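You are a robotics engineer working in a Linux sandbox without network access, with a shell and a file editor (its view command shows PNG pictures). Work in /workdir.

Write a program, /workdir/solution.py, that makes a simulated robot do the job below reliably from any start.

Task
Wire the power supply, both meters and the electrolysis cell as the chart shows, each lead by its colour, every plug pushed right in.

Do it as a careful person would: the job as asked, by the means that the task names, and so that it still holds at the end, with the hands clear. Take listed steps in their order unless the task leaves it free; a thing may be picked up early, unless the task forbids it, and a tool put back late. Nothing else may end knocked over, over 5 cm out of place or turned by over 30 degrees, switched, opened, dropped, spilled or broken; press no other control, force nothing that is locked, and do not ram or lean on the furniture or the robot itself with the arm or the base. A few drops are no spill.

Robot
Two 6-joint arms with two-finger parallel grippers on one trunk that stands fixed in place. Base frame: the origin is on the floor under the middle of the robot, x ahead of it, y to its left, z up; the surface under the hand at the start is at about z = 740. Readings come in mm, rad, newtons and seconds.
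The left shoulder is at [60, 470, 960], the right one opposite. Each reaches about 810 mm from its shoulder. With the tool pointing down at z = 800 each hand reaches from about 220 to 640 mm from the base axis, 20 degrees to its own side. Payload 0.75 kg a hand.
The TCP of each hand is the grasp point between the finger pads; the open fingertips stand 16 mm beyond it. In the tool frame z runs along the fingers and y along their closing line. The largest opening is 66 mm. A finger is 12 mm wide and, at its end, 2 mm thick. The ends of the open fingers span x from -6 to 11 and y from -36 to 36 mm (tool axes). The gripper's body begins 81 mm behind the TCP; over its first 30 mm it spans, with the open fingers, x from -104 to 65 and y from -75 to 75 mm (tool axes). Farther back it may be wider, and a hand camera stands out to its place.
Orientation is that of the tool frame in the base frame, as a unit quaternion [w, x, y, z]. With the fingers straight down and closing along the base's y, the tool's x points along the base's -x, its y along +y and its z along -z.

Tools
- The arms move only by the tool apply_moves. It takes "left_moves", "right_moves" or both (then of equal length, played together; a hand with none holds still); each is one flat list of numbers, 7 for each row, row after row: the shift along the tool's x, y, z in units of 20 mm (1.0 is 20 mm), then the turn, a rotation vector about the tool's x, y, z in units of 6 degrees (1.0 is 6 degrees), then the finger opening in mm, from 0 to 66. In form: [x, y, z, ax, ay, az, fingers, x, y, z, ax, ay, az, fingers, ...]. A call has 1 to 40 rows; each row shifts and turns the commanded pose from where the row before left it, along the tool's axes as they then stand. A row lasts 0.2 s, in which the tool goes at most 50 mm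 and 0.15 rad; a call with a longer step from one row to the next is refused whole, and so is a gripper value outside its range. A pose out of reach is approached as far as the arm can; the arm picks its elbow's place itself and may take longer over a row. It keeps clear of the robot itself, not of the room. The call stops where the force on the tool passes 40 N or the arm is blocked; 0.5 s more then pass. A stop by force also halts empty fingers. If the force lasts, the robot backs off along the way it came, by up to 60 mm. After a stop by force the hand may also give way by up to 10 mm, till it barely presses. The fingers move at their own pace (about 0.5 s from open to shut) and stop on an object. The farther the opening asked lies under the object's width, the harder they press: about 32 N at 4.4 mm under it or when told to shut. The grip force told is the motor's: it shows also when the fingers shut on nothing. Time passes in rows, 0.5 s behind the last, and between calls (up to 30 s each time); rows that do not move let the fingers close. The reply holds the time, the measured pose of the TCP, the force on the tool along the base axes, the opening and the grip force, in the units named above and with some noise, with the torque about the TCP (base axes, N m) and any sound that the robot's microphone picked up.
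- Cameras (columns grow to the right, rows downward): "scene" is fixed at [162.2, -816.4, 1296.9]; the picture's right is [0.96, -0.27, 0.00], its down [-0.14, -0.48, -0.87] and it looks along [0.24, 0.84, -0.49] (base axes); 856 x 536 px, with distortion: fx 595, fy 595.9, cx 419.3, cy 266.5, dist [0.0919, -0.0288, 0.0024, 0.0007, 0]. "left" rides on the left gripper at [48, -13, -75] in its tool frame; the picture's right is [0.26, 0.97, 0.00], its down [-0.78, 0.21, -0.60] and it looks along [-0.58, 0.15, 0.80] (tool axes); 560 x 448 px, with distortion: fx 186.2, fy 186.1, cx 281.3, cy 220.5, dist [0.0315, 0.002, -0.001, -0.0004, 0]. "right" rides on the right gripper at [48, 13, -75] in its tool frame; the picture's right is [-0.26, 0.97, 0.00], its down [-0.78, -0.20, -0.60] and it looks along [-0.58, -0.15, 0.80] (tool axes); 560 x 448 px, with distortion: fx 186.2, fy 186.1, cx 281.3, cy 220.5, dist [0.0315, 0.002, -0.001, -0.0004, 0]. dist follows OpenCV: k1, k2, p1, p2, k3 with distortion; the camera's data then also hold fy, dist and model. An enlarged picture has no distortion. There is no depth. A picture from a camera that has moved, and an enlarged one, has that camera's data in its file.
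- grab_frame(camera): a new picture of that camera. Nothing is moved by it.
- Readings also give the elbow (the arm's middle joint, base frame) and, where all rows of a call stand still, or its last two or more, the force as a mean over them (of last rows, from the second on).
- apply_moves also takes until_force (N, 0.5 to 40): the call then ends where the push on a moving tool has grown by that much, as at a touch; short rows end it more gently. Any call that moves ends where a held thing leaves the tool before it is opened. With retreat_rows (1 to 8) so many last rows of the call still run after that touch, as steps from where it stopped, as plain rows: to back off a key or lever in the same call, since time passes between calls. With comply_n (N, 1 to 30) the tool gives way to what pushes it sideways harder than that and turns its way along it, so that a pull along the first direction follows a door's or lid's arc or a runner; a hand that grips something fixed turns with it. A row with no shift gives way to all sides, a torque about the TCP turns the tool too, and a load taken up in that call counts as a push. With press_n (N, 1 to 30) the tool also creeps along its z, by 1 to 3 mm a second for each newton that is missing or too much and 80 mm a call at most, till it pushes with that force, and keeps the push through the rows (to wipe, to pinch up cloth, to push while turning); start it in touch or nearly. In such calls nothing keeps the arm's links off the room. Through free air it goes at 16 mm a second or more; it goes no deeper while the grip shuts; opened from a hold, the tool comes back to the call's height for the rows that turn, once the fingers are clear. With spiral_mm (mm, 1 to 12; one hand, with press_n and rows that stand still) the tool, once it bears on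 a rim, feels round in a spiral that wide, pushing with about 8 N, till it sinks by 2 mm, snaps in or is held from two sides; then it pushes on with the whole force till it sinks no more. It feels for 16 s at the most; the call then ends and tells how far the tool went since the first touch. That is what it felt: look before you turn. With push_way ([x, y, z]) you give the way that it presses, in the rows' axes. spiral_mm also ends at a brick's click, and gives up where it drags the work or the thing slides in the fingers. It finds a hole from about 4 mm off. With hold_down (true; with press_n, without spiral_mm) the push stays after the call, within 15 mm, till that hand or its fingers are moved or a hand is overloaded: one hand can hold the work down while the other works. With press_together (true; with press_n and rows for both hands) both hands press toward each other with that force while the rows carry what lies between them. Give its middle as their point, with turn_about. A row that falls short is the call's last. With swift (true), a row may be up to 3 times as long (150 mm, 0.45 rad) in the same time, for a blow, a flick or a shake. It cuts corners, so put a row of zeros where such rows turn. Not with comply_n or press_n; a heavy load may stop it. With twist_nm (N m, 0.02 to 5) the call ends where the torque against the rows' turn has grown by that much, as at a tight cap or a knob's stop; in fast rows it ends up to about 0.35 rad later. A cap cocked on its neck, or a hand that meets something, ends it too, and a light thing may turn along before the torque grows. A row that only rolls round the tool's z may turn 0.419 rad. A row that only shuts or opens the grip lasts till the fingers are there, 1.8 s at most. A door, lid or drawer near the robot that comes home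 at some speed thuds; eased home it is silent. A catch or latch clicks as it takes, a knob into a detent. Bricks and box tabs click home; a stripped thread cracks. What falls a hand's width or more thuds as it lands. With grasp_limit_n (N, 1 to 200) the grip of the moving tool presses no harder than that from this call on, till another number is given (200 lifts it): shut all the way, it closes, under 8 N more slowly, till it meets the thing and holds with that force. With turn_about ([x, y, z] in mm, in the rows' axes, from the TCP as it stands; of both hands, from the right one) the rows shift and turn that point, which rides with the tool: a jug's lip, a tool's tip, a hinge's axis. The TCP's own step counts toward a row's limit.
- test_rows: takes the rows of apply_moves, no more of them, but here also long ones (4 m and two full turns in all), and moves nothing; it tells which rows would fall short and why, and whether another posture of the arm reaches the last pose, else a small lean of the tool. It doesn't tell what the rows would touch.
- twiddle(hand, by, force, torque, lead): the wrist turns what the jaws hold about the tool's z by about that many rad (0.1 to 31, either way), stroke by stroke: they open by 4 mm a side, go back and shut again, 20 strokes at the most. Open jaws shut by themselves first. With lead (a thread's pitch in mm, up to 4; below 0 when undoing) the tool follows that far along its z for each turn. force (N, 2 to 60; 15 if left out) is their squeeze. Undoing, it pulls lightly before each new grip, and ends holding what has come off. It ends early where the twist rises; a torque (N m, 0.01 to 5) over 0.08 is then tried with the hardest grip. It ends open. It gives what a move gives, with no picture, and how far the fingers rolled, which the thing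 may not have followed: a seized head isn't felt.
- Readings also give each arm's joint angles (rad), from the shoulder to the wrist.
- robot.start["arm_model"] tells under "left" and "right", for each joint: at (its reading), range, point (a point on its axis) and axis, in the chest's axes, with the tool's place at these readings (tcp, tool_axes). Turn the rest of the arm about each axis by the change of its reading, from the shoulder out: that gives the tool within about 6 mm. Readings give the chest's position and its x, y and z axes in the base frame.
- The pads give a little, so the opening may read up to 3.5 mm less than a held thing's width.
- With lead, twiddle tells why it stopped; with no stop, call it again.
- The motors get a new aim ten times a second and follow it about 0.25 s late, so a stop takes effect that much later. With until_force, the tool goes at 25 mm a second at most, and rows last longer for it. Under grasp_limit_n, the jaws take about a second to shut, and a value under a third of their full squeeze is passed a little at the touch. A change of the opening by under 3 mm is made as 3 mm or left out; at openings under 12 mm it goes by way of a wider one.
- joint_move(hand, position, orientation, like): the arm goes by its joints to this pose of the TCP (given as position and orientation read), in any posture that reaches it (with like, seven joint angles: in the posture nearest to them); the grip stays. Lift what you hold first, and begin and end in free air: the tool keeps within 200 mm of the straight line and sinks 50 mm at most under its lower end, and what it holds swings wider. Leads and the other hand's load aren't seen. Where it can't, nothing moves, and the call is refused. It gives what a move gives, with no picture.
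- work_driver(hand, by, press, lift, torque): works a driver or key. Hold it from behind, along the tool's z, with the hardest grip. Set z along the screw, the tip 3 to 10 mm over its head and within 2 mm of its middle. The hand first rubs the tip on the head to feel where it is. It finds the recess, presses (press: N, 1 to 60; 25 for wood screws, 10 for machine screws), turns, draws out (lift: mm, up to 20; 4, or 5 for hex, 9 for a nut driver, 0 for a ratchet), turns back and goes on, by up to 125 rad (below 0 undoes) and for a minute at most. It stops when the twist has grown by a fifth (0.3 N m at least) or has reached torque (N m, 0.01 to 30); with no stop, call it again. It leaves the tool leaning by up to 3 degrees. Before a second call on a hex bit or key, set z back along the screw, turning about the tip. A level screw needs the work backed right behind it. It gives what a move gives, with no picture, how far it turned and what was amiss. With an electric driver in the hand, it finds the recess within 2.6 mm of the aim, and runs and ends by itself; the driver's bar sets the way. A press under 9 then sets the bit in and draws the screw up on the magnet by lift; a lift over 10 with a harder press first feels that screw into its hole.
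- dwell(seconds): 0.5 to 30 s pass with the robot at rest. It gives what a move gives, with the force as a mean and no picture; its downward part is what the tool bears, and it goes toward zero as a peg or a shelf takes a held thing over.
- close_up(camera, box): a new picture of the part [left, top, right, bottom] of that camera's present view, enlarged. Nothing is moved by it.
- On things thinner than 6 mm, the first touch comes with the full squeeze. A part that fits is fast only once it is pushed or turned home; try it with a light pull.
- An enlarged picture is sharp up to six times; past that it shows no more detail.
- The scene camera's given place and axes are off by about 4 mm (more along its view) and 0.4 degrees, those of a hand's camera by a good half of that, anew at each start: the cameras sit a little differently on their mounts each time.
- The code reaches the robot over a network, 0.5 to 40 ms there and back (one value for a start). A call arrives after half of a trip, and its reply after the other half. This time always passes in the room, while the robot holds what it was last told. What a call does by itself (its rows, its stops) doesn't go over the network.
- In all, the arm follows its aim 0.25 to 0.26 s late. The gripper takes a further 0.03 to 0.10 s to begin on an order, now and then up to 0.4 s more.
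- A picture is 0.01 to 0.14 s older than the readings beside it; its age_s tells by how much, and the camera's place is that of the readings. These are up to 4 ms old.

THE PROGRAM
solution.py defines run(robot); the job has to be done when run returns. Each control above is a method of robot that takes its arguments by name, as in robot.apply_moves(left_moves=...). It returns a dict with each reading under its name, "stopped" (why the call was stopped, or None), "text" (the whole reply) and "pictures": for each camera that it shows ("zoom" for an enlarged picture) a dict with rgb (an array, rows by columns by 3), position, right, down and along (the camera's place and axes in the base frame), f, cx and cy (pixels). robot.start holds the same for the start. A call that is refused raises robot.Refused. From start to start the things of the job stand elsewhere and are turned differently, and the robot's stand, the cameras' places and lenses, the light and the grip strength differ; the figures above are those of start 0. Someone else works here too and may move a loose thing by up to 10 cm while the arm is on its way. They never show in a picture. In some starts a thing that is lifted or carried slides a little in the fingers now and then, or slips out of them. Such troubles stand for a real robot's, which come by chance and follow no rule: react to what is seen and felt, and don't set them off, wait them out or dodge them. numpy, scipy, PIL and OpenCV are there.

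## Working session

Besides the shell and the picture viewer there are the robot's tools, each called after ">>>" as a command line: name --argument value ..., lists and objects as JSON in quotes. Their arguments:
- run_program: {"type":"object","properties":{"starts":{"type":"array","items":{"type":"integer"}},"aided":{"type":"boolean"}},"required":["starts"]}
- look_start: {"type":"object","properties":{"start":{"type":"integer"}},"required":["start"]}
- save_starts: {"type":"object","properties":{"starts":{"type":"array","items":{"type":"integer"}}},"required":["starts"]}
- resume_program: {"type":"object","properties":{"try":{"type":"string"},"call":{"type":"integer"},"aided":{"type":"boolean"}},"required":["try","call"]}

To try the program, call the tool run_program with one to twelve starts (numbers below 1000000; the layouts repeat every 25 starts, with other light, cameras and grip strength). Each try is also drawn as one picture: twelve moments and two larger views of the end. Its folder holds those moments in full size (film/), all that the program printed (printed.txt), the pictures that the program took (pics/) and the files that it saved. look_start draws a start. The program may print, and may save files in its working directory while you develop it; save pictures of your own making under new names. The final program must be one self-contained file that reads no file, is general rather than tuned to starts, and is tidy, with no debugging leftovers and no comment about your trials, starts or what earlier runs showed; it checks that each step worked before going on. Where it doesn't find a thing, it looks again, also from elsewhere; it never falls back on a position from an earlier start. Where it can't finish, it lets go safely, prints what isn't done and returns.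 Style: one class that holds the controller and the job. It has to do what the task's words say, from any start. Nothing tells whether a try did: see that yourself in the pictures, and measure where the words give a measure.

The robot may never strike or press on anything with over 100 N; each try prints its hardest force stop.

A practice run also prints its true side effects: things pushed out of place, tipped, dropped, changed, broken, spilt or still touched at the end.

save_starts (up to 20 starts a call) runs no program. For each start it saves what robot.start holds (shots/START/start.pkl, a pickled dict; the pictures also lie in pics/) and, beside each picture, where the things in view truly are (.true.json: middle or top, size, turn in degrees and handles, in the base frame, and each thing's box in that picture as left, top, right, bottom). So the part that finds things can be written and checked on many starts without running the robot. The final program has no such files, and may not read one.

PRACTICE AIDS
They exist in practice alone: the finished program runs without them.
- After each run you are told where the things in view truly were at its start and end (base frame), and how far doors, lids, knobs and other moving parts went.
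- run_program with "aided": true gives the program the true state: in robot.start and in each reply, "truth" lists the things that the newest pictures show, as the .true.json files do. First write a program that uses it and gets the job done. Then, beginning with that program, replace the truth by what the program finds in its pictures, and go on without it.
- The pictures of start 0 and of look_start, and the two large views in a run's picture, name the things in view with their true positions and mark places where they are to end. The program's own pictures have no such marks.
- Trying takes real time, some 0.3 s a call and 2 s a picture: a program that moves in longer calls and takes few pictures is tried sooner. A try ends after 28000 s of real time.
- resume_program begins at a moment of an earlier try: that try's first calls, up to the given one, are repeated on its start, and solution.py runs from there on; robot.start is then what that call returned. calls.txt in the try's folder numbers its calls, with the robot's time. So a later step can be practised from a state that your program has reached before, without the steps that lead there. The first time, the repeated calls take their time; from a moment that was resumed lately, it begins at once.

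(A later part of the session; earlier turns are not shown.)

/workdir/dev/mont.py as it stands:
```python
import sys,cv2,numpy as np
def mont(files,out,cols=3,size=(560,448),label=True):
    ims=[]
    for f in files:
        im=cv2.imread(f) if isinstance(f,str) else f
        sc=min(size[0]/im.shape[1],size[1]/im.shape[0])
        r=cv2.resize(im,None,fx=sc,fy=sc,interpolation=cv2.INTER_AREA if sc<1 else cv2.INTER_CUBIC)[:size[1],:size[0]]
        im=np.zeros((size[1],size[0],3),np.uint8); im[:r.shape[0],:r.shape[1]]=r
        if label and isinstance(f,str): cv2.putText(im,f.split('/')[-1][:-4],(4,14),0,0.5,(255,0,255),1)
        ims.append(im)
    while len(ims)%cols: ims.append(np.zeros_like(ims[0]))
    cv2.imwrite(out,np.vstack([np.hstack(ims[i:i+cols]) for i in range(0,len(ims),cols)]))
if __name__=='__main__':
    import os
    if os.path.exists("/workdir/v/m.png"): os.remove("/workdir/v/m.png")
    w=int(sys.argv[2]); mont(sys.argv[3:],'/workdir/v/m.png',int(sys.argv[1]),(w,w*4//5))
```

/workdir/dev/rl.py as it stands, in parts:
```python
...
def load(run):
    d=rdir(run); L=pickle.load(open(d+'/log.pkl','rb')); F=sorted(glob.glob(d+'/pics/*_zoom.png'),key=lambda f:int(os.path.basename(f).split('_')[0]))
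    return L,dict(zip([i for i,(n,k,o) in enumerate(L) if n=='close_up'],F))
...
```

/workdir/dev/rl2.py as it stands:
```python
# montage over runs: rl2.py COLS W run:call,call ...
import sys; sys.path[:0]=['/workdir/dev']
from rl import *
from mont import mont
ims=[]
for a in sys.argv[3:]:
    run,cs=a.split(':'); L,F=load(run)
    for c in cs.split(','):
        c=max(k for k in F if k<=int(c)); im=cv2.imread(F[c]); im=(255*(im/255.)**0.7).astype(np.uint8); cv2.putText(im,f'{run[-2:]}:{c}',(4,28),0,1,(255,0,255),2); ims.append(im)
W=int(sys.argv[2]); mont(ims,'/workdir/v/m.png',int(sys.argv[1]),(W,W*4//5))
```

```bash
cd /workdir && python3 dev/rl2.py 4 400 019s11:47,209,345,361 019s17:122,341,382,429,650 019s19:196,533 019s21:231; grep -E "^\[(3[6-9]|4[0-7]) " runs/019_start11/log.txt | cut -c1-150; python3 - <<'E'
import sys; sys.path[:0]=['/workdir/dev']
from rl import *
for run,a,b,col in(('019s11',38,47,'black'),('019s21',220,231,'green'),('019s19',185,196,'green')):
  L,_=load(run)
  for i in range(a,b):
    n,k,o=L[i]
    if n!='apply_moves': continue
    h='left' if 'left_moves' in k else 'right'; p=np.array(o[h+'_position'])
    print(run,i,h[0],p,o[h+'_ft_force'],o[h+'_gripper_width'],[t['centre'] for t in o.get('truth') or [] if t['name']==col+' plug' and np.linalg.norm(t['centre']-p)<60])
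E
```

```text
019s11 38 l [502.1 213.3 781. ] [-4.3, 2.6, 2.8] 3.9 [[514.0, 213.0, 746.0]]
019s11 39 l [502.3 213.5 781.1] [0.1, 0.0, 0.3] 25.8 [[514.0, 213.0, 746.0]]
019s11 40 l [501.6 212.4 777.9] [-4.1, 2.3, 2.9] 25.8 [[514.0, 213.0, 746.0]]
019s11 41 l [503.1 211.5 776.7] [-2.1, 1.8, 2.2] 25.8 [[514.0, 213.0, 746.0]]
019s11 42 l [504.3 210.4 775.4] [1.1, -0.4, 1.9] 25.8 [[514.0, 213.0, 746.0]]
019s11 43 l [501.8 211.4 779.9] [5.3, -4.2, -4.5] 25.8 [[514.0, 213.0, 746.0]]
019s11 44 l [501.9 211.7 780. ] [-0.1, 0.2, 0.7] 29.7 [[514.0, 213.0, 746.0]]
019s11 45 l [501.  212.1 778.3] [2.6, -2.4, 0.5] 29.7 [[514.0, 213.0, 746.0]]
019s11 46 l [501.  212.2 778.3] [-5.1, 2.4, 1.4] 29.7 [[514.0, 213.0, 746.0]]
019s21 220 r [460.1  70.6 781.5] [-1.0, -2.0, 0.0] 23.2 [[470.0, 81.0, 746.0]]
019s21 221 r [458.3  74.6 779.6] [-4.6, -9.6, 2.7] 23.2 [[470.0, 81.0, 746.0]]
019s21 222 r [458.6  74.6 777.3] [0.3, 2.4, 1.6] 23.4 [[470.0, 81.0, 746.0]]
019s21 223 r [457.5  72.6 775.6] [-1.9, -3.9, 0.2] 23.2 [[470.0, 81.0, 746.0]]
019s21 224 r [458.8  73.8 775.3] [0.4, 2.4, 1.8] 23.2 [[470.0, 81.0, 746.0]]
019s21 225 r [458.1  72.9 780.1] [5.3, 9.1, -4.3] 23.4 [[470.0, 81.0, 746.0]]
019s21 226 r [458.9  72.5 781.1] [6.3, 10.1, -3.8] 30.4 [[470.0, 81.0, 746.0]]
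019s21 227 r [459.2  73.4 780. ] [3.6, 4.5, 0.4] 30.2 [[470.0, 81.0, 746.0]]
019s21 228 r [458.4  72.3 777.1] [2.7, 5.0, -0.6] 30.2 [[470.0, 81.0, 746.0]]
019s21 229 r [458.5  72.  775.8] [1.9, 3.2, 0.8] 30.2 [[470.0, 81.0, 746.0]]
019s21 230 r [458.2  72.  775.6] [-2.0, -3.3, 1.5] 30.2 [[470.0, 81.0, 746.0]]
019s19 185 r [449.4   1.2 800.5] [0.4, 2.5, 2.5] 23.6 [[472.0, -5.0, 746.0]]
019s19 187 r [459.8  -0.5 777.9] [-4.6, -7.5, 2.2] 3.2 [[472.0, -5.0, 746.0]]
019s19 188 r [460.9  -0.2 777.7] [-5.5, -8.2, 2.5] 18.4 [[472.0, -5.0, 746.0]]
019s19 189 r [461.2   1.3 776.4] [1.3, 2.2, 1.2] 18.4 [[472.0, -5.0, 746.0]]
019s19 190 r [460.5  -1.4 775.2] [0.1, -1.0, -0.7] 18.4 [[472.0, -5.0, 746.0]]
019s19 191 r [460.8  -0.7 778.6] [2.3, 2.9, -3.6] 18.4 [[472.0, -5.0, 746.0]]
019s19 192 r [461.1  -1.8 780.6] [-0.1, -1.5, -2.5] 30.4 [[472.0, -5.0, 746.0]]
019s19 193 r [461.8   0.8 779.4] [3.0, 4.3, -0.8] 30.4 [[472.0, -5.0, 746.0]]
019s19 194 r [459.9  -0.8 775.6] [5.1, 7.3, -3.0] 30.4 [[472.0, -5.0, 746.0]]
019s19 195 r [460.4   1.  776. ] [1.0, 0.3, 0.2] 30.4 [[472.0, -5.0, 746.0]]
```

View /workdir/v/m.png

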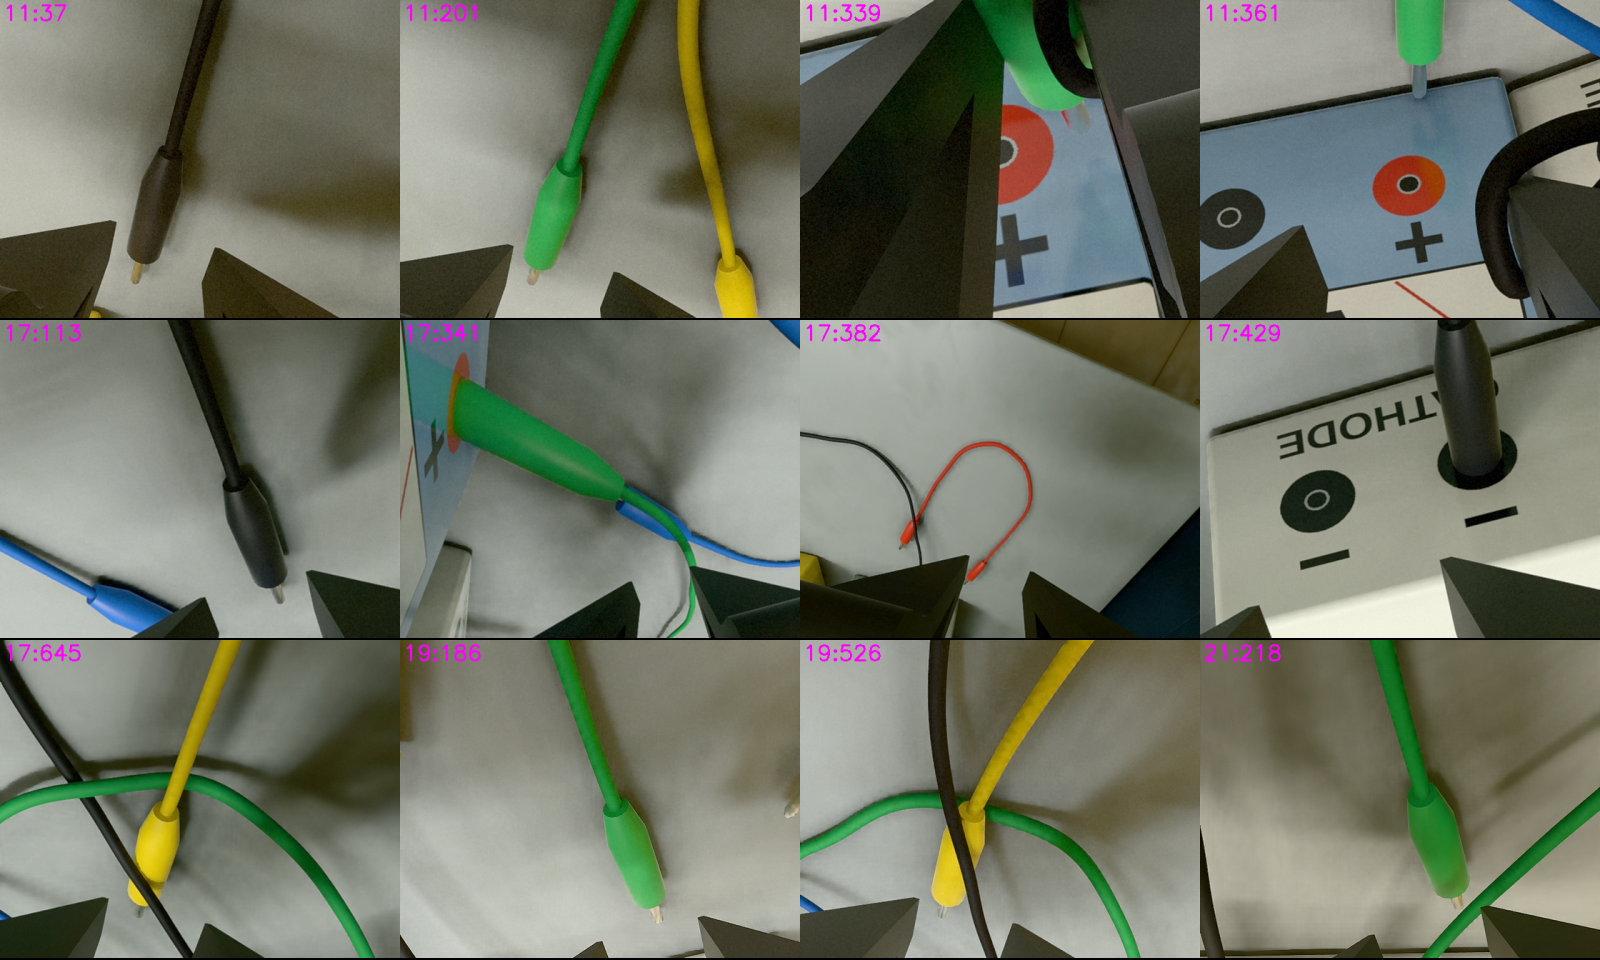

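```bash
cd /workdir && wc -l sol.py && ls dev runs | head -100
```

```text
1149 sol.py
dev:
ba.py
ba2.py
ba3.py
e1.py
e2.py
e3.py
e4.py
e5.py
e6.py
e7.py
e8.py
e9.py
ed.py
geo.py
hv.py
kin.py
lg.sh
lib0.py
mk.sh
mont.py
obs0.pkl
obs2.pkl
obs7.pkl
ov.py
rl.py
rl2.py
sol0.pkl
sol2.pkl
sol7.pkl
sol_018.py
t1.py
t10.py
t11.py
t12.py
t2.py
t3.py
t4.py
t5.py
t6.py
t7.py
t8.py
t9.py
truth.py
vis0.py
wrap.py

runs:
003_start0
004_start0
004_start2
004_start7
005_start0
006_start0
007_start0
008_start0
009_start0
010_start0
011_start0
012_start0
013_start0
014_start0
015_start0
016_start0
017_start0
018_start0
018_start14
019_start11
019_start17
019_start19
019_start21
```

```bash
cd /workdir && sed -n 1,420p sol.py
```

```text
"""Wires the power supply, both meters and the electrolysis cell as the chart shows.

Lengths are in mm, forces in N and angles in rad unless they are named tilt, roll or degrees.
A pose is a pair (position, axes). A plug is a pair (middle, direction of its pin).
"""
from itertools import product
from types import SimpleNamespace as Record

import cv2
import numpy as np
from scipy.ndimage import gaussian_filter1d, maximum_filter

UP = np.array([0.0, 0.0, 1.0])
TABLE = 740.0
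WORKSPACE = (250, -570), (620, 580)          # corners of the table's part where plugs can lie

# Devices from left to right. Sockets: (offset to the left of the middle, is red).
# Solids: (from, to behind the face, half width, height).
METER = dict(sockets=((24, True), (-24, False)), solids=((0, 120, 55, 122),))
DEVICES = {
    "supply": Record(sockets=((22, False), (-22, True)), solids=((0, 120, 80, 112),)),
    "ammeter": Record(**METER),
    "cell": Record(sockets=((66, True), (26, True), (-26, False), (-66, False)),
                   solids=((0, 120, 95, 70), (32, 120, 85, 148))),
    "voltmeter": Record(**METER),
}
# The chart: the two sockets of each lead, the left one first.
CHART = {
    "black": (("supply", 0), ("cell", 2)),
    "green": (("cell", 1), ("voltmeter", 0)),
    "blue": (("cell", 3), ("voltmeter", 1)),
    "yellow": (("ammeter", 1), ("cell", 0)),
    "red": (("supply", 1), ("ammeter", 0)),
}
SOCKET_Z = TABLE + 35.5
DISC = 9.5                                   # radius of the coloured disc round a socket

PLUG_RINGS = ((-27, 3.5), (-17, 6), (11, 6))  # the body: (place along the plug, radius)
PLUG_Z = TABLE + 6
TIP, PIN = 27.0, 16.0                        # place of the pin's tip, length of the pin
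HANDLE = -8.0                                # where the fingers take a plug
SURE = 0.3                                   # quality of a sighting that leaves no doubt
TILTS = (15, 20, 25, 30, 38)                 # how far the fingers may lean toward its pin

PAD = np.array([2.5, 0.0, 12.5])             # the point between the pads that holds it
HAND_BOXES = (((-125, -65), (-27, 27), (-128, -83)), ((-40, 22), (-77, 77), (-100, -80)),
              ((-22, 22), (-77, 77), (-80, -68)), ((38, 66), (-28, 28), (-92, -68)),
              ((-24, 28), (-32, 32), (-60, -48)), ((-3, 9), (-14, 14), (0, 16)))
HAND_POINTS = np.array([point for box in HAND_BOXES
                        for point in product(*(np.linspace(*side, 3) for side in box))])
JOINTS = [0, 1, 3, 4, 5, 6]
STIFFNESS = np.array([70, 200, 280, 50, 200, 20]) * 1e3   # N mm per rad
SLACK = np.array([3, 12, 5, 3, 4, 2]) * 1e-3              # how far friction makes a joint trail
SAG = np.array([0, 6, 0, 0, 0, 0]) * 1e-3
# What a hand's readings may be off by: three shifts and six joint angles.
HAND_DOUBT = np.r_[4, 4, 4, np.radians([2, 1, 1, 3, 2, 2.5])]
HAND_DRIFT = np.r_[1.5, 1.5, 1.5, np.radians([0.3] * 6)]  # ... and its change over 200 mm
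SHUT, AJAR, NARROW, OPEN, WIDE = 0.0, 4.0, 18.0, 24.0, 66.0


class Trouble(Exception):
    """A step did not work."""


def unit(vector):
    return vector / np.linalg.norm(vector, axis=-1, keepdims=True)


def rotation(vector):
    return cv2.Rodrigues(np.asarray(vector, float))[0]


def turn_of(matrix):
    return cv2.Rodrigues(matrix)[0].ravel()


def level(heading):
    return np.array([np.cos(heading), np.sin(heading), 0.0])


def heading_of(direction):
    return np.arctan2(direction[1], direction[0])


def axes_along(direction):
    """Rows: the direction, its left and its top."""
    left = unit(np.cross(UP, direction))
    return np.array([direction, left, np.cross(direction, left)])


def hand_axes(tilt, heading=0.0):
    """The fingers point down and lean toward the heading by tilt degrees."""
    return rotation(UP * heading) @ rotation([0, np.pi - np.radians(tilt), 0])


def poses_between(start, end, step, angle):
    turn = turn_of(start[1].T @ end[1])
    count = int(max(np.linalg.norm(end[0] - start[0]) / step, np.linalg.norm(turn) / angle)) + 1
    return [(start[0] + (end[0] - start[0]) * part, start[1] @ rotation(turn * part))
            for part in np.arange(1, count + 1) / count]


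def forward(arm, joints):
    """The tool's position, axes and Jacobian at these joint readings."""
    turn, shift, axes, points = np.eye(3), np.zeros(3), [], []
    for axis, point, angle in zip(arm.axes, arm.points, joints - arm.home):
        axes.append(turn @ axis)
        points.append(turn @ point + shift)
        joint = rotation(axis * angle)
        shift, turn = shift + turn @ (point - joint @ point), turn @ joint
    tcp, axes = turn @ arm.tool[0] + shift, np.array(axes)
    return tcp, turn @ arm.tool[1], np.vstack([np.cross(axes, tcp - np.array(points)).T, axes.T])


def corrected(position, axes, jacobian, error):
    """Where a tool truly is that reads so."""
    return position + error[:3], rotation(jacobian[3:] @ error[3:]) @ axes


def inverse(arm, pose, joints, error=np.zeros(9)):
    """The joint readings near the given ones that bring the tool to the pose, or None."""
    for _ in range(40):
        state = forward(arm, joints)
        position, axes = corrected(*state, error)
        miss = np.r_[pose[0] - position, turn_of(pose[1] @ axes.T)]
        if np.linalg.norm(miss[:3]) + 200 * np.linalg.norm(miss[3:]) < 0.02:
            return joints
        step = np.linalg.lstsq(state[2], miss, rcond=None)[0]
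        joints = joints + step / max(1.0, np.abs(step).max() / 0.3)
    return None


def project(view, points):
    local = (points - view.position) @ view.axes
    return view.focus * local[..., :2] / np.maximum(local[..., 2:], 1e-3) + view.centre


def sample(image, pixels):
    pixels = np.clip(pixels, -9, 9999).astype(np.float32)
    return cv2.remap(image, pixels[..., 0], pixels[..., 1], cv2.INTER_LINEAR,
                     borderMode=cv2.BORDER_CONSTANT, borderValue=(np.nan,) * 3)


def likeness(image, colour):
    """How much each pixel has of a lead's colour."""
    red, green, blue = np.moveaxis(image, -1, 0)
    return {"red": lambda: red - np.maximum(green, blue),
            "green": lambda: green - np.maximum(red, blue),
            "blue": lambda: blue - np.maximum(red, green),
            "yellow": lambda: np.minimum(red, green) - blue - np.abs(red - green),
            "black": lambda: -image.max(-1)}[colour]()


def slopes(profiles):
    return np.nan_to_num(gaussian_filter1d(profiles, 1.5, order=1, axis=1, mode="nearest"))


def peaks(responses, places):
    """Where each row of responses is greatest, between the samples, and how great it is."""
    rows = np.arange(len(responses))
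    best = np.clip(responses.argmax(1), 1, len(places) - 2)
    before, top, after = (responses[rows, best + step] for step in (-1, 0, 1))
    between = 0.5 * (before - after) / np.minimum(before - 2 * top + after, -1e-9)
    return places[best] + np.clip(between, -1, 1) * (places[1] - places[0]), top


def fit_disc(view, centre, side, radius, share):
    """Fits a circle to the rim of a socket's disc, of which that share has to show."""
    angles = np.arange(72) * np.pi / 36
    spokes = np.outer(np.cos(angles), side) + np.outer(np.sin(angles), UP)
    terms = np.c_[np.ones(72), np.cos(angles), np.sin(angles), np.cos(2 * angles), np.sin(2 * angles)]
    restraint, given = np.diag(np.array([30, 0, 0, 20, 20]) * (1 - share) ** 3 + 0.05), radius
    green = np.ascontiguousarray(view.rgb[..., 1])
    for reach in (0.25, 0.2, 0.18):
        radii = radius * (1 + np.linspace(-reach, reach, 31))
        rim, rise = peaks(slopes(sample(green, project(
            view, centre + spokes[:, None] * radii[:, None]))), radii)
        seen = np.clip(rise / (0.3 * np.percentile(rise, 85) + 1e-6), 0, 1) ** 2
        misses = rim - radius
        for scale in (1.0, 0.5, 0.3, 0.15, 0.15):
            weights = seen / (1 + (misses / scale) ** 2)
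            change = np.linalg.solve(terms.T * weights @ terms + restraint,
                                     terms.T * weights @ (rim - radius) + restraint[0] * (given - radius))
            misses = rim - radius - terms @ change
        centre, radius = centre + change[1] * side + change[2] * UP, radius + change[0]
    on_rim = (np.abs(misses) < 0.3) & (seen > 0.5)
    if on_rim.mean() < share:
        return None
    inner, outer = (np.nanmedian(sample(view.log, project(
        view, centre + spokes[on_rim, None] * radius * part))[:, 0], 0) for part in (0.85, 1.2))
    return Record(place=view.position + (centre - view.position) * DISC / radius, centre=centre,
                  red=inner[0] - inner[1] > 0.6, face=outer, share=on_rim.mean(), view=view)


def find_discs(view, origin, side, span, radii, share):
    """The sockets' discs on an upright plane, within span (sideways, upward) of its origin."""
    step = 0.8
    across, upward = (np.arange(-half - 15, half + 15, step) for half in span)
    points = origin + across[None, :, None] * side + upward[:, None, None] * UP
    plane = sample(np.ascontiguousarray(view.log[..., 1]), project(view, points))

    def shifted(offset):
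        move = np.float32([[1, 0, -offset[0] / step], [0, 1, -offset[1] / step]])
        return cv2.warpAffine(plane, move, plane.shape[::-1], borderValue=np.nan)

    spokes = [level(angle)[:2] for angle in np.arange(16) * np.pi / 8]
    scores = []
    for radius in radii:
        rises = [shifted(1.15 * radius * spoke) - shifted(0.82 * radius * spoke) for spoke in spokes]
        rises = np.sort(np.tanh(np.nan_to_num(rises)), 0)[::-1]
        scores.append(rises[int(share * 10):int(share * 16) + 2].mean(0))
    score = np.max(scores, 0)
    score[np.abs(upward) > span[1]] = score[:, np.abs(across) > span[0]] = 0
    found = []
    tops = zip(*np.nonzero((score > 0.2) & (score == maximum_filter(score, 9))))
    for top in sorted(tops, key=lambda top: -score[top])[:16]:
        radius = radii[np.argmax([layer[top] for layer in scores])]
        disc = fit_disc(view, points[top], side, radius, share)
        if disc and all(np.linalg.norm(disc.centre - other.centre) > DISC for other in found):
            found.append(disc)
    return found


def name_discs(discs):
    """Tells the devices by the order of their sockets' colours and by their faces."""
    groups, named = [], {}
    for disc in sorted(discs, key=lambda disc: -disc.centre[1]):
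        if groups and np.linalg.norm(disc.place - groups[-1][-1].place) < 68:
            groups[-1].append(disc)
        else:
            groups.append([disc])
    for group in groups:
        face = np.mean([disc.face for disc in group], 0)
        fits = {"ammeter": likeness(face, "yellow") > 0.6, "voltmeter": face[2] > face[0] - 0.1}
        for name, device in DEVICES.items():
            offsets, reds = zip(*device.sockets)
            width = np.linalg.norm(group[0].place - group[-1].place) / (offsets[0] - offsets[-1])
            if tuple(disc.red for disc in group) == reds and fits.get(name, True) and 0.7 < width < 1.3:
                named.update({(name, index): disc for index, disc in enumerate(group)})
    return named


def plug_surface():
    angles = np.arange(32) * np.pi / 16
    return np.vstack([np.c_[np.full(32, place), radius * np.cos(angles), radius * np.sin(angles)]
                      for place, radius in PLUG_RINGS])


PLUG_SURFACE = plug_surface()


def outline(view, plug, count, visible=None):
    """Points on a plug's outline (in its own axes), and the outward normals in the picture."""
    pixels = project(view, plug[0] + PLUG_SURFACE @ axes_along(plug[1]))
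    hull = cv2.convexHull(pixels.astype(np.float32), returnPoints=False)[:, 0]
    hull = np.r_[hull, hull[0]]
    sides = np.diff(pixels[hull], axis=0)
    run = np.r_[0, np.cumsum(np.linalg.norm(sides, axis=1))]
    marks = (np.arange(count) + 0.5) * run[-1] / count
    points = np.array([np.interp(marks, run, column) for column in PLUG_SURFACE[hull].T]).T
    normals = unit(sides[np.searchsorted(run, marks) - 1])[:, ::-1] * [1, -1]
    keep = visible(points) if visible else slice(None)
    return points[keep], normals[keep]


def varied(plug, change):
    """The plug shifted along its own three axes and turned to the left and upward."""
    axes = axes_along(plug[1])
    return plug[0] + change[:3] @ axes, unit(np.r_[1, change[3:]] @ axes)


def plug_pixels(view, plug, points):
    return project(view, plug[0] + points @ axes_along(plug[1]))


def best_start(view, colour, plug, along, across, degrees, visible=None):
    """The pose near the given one at which a plug's outline parts its colour best from the rest."""
    points, normals = outline(view, plug, 40, visible)
    margin = normals * 1.3 * view.focus[0] / np.linalg.norm(plug[0] - view.position)
    image, trials = likeness(view.log, colour), []
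    shifts = np.array(list(product(along, across, [0]))) @ axes_along(plug[1])
    for turn in np.radians(degrees):
        direction = varied(plug, np.array([0, 0, 0, np.tan(turn), 0]))[1]
        pixels = project(view, plug[0] + shifts[:, None] + points @ axes_along(direction))
        steps = np.nan_to_num(sample(image, pixels - margin) - sample(image, pixels + margin))
        scores = np.tanh(steps / 0.6).mean(1)
        trials.append((scores.max(), (plug[0] + shifts[scores.argmax()], direction)))
    return max(trials, key=lambda trial: trial[0])


def fit_plug(view, colour, expected, doubt, start=None, visible=None):
    """Fits a plug's outline. Gives the plug and the share of the outline that lies on edges."""
    axes, plug = axes_along(expected[1]), start or expected
    change = np.r_[axes @ (plug[0] - expected[0]), axes[1:] @ plug[1] / (axes[0] @ plug[1])]
    scale = view.focus[0] / ((plug[0] - view.position) @ view.axes[:, 2])
    for reach, image in ((3.0, view.log), (2.0, view.log), (1.5, view.rgb), (2.0, view.rgb)):
        points, normals = outline(view, plug, 80, visible)
        pixels = plug_pixels(view, plug, points)
        offsets = np.linspace(-reach, reach, 25)
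        profiles = sample(image, pixels[:, None] + normals[:, None] * offsets[:, None] * scale)
        edges, rise = peaks(-slopes(likeness(profiles, colour)), offsets)
        seen = np.clip(rise / (0.3 * np.percentile(rise, 75) + 1e-6), 0, 1) ** 2
        slope = np.array([((plug_pixels(view, varied(expected, change + step), points) - pixels)
                           * normals).sum(1) for step in np.eye(5) * 1e-3]).T / (1e-3 * scale)
        step = np.zeros(5)
        for spread in (1.5, 0.8, 0.4, 0.25, 0.25):
            weights = seen / (1 + ((edges - slope @ step) / spread) ** 2) / 0.4 ** 2
            step = np.linalg.solve(slope.T * weights @ slope + np.diag(doubt ** -2.0),
                                   slope.T * weights @ edges - change / doubt ** 2)
        change = change + step
        plug = varied(expected, change)
    misses, tolerance = edges - slope @ step, 0.25 + 0.6 / scale
    shadow = (colour == "black") & (misses > 0) & (misses < 2)
    return plug, np.mean(np.maximum(np.abs(misses) < tolerance, 0.5 * shadow) * (seen > 0.3))


def cord_contrast(view, colour, plug):
    """How plainly a cord of the colour leaves the plug's tail."""
    axes, image, best = axes_along(plug[1]), likeness(view.log, colour), 0.0
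    run = np.arange(4.0, 30.0, 2.0)
    for bend in np.linspace(-0.7, 0.7, 15):
        points = np.c_[-TIP - run, bend * run * (0.5 + run / 60), -0.1 * run]
        middle, *sides = (sample(image, project(view, plug[0] + (points + [0, aside, 0]) @ axes)[None])
                          for aside in (0, -4.5, 4.5))
        best = max(best, np.tanh(np.nan_to_num(middle - np.maximum(*sides)) / 0.4).mean())
    return best


def colour_of(view, plug):
    """The colour of a plug that lies on the table, judged against the table beside it."""
    body, table = (np.nanmedian(sample(view.log, plug_pixels(view, plug, np.array(
        [list(product(np.arange(-14.0, 9, 2), asides, [0]))])))[0], 0) for asides in ((-3, 0, 3), (-18, -14, 14, 18)))
    hue = max(("red", "yellow", "green", "blue"), key=lambda colour: likeness(body - table, colour))
    if likeness(body - table, "black") > 0.45 and likeness(body - table, hue) < 0.6:
        return "black"
    return hue if likeness(body - table, hue) > 0.35 else None


def find_plugs(view, colour, low, high, hidden, least_contrast):
    """The plugs of a colour on the table between two corners, as (quality, plug), best first."""
    step = 1.5
    grid = np.meshgrid(np.arange(low[0], high[0], step), np.arange(low[1], high[1], step))
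    points = np.stack([*grid, np.full(grid[0].shape, PLUG_Z)], -1)
    plane = sample(np.where(hidden, np.float32(np.nan), likeness(view.log, colour)),
                   project(view, points))
    shown = np.isfinite(plane)
    if shown.mean() < 0.02:
        return []
    plane[~shown] = np.median(plane[shown])
    y, x = np.mgrid[-12:13, -12:13] * step
    headings, scores = np.arange(15) * np.pi / 15, []
    for heading in headings:
        along, across = (x * way[0] + y * way[1] for way in axes_along(level(heading))[:2])
        bands = [(np.abs(along) < 13) & (np.abs(across - middle) < 1.6)
                 for middle in (3, -3, 11, -11)]
        means = [cv2.filter2D(plane, -1, np.float32(band / band.sum())) for band in bands]
        scores.append(np.minimum(*means[:2]) - (means[2] + means[3]) / 2)
    score, found = np.max(scores, 0) * shown, []
    tops = zip(*np.nonzero((score > 0.15) & (score == maximum_filter(score, 9))))
    for top in sorted(tops, key=lambda top: -score[top])[:6]:
        way = level(headings[np.argmax([layer[top] for layer in scores])])
        for sign in (1, -1):
            contrast, start = best_start(view, colour, (points[top], way * sign), np.arange(-12, 16, 1.5),
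                                         np.arange(-3, 3.1, 1), np.arange(-15, 16, 5))
            if contrast > least_contrast:
                plug, share = fit_plug(view, colour, start, np.array([5, 5, 0.3, 0.3, 0.01]))
                if share > 0.3 and colour_of(view, plug) == colour:
                    found.append((share * contrast * (0.3 + 0.7 * cord_contrast(view, colour, plug)), plug))
    return distinct(found)


def distinct(sightings):
    """The best of each group of sightings that show the same plug, best first."""
    kept = []
    for quality, plug in sorted(sightings, key=lambda sighting: -sighting[0]):
        if all(np.linalg.norm(axes_along(other[1]) @ (plug[0] - other[0]) / [30, 10, 20]) > 1
               for _, other in kept):
            kept.append((quality, plug))
    return kept


class Wiring:
    """Controls the two arms and does the job."""

    def __init__(self, robot):
        self.robot, self.reading = robot, robot.start
        # The filter's state: (x, y, heading) of each device's face, then each hand's error.
        self.slots = {name: slice(3 * index, 3 * index + 3) for index, name in enumerate(DEVICES)}
        self.state = np.zeros(30)
        self.doubt = np.diag(np.r_[np.zeros(12), HAND_DOUBT, HAND_DOUBT] ** 2)
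        self.located = set()
        self.arms = [self.make_arm("left", 1, slice(12, 21)), self.make_arm("right", -1, slice(21, 30))]
        self.loose = {colour: [] for colour in CHART}
        self.ghosts = {colour: [] for colour in CHART}   # where a closer look showed no plug
        self.plugged = {}                    # socket: colour of the plug that is in it
        self.home = set()                    # the sockets whose plugs are right in
        self.snapped = False

    # ---------------------------------------------------------------- arms

    def make_arm(self, name, side, slot):
        start = self.robot.start
        model, camera = start["arm_model"][name], start["pictures"][name]
        chest, turn = np.array(start["chest position"]), np.array(start["chest axes"])
        home = np.array(model["at"])[JOINTS]
        position, axes = self.read_pose(name)
        arm = Record(
            name=name, side=side, slot=slot, home=home, joints=home, grip=WIDE, travelled=0.0,
            limits=np.array(model["range"])[JOINTS], axes=unit(np.array(model["axis"])[JOINTS] @ turn),
            points=chest + np.array(model["point"])[JOINTS] @ turn, tool=(position, axes),
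            command=(position, axes), slack=SLACK.copy(), bias=np.zeros(3), way=np.zeros(6),
            held=None, taken=None, parked=False, pad=PAD, holds=[])
        arm.camera = self.mounted(arm, camera)
        return arm

    def read_pose(self, name):
        real, *vector = unit(np.array(self.reading[name + "_orientation"]))
        size = np.linalg.norm(vector)
        return (np.array(self.reading[name + "_position"], float),
                rotation(np.array(vector) / size * 2 * np.arctan2(size, real)))
```

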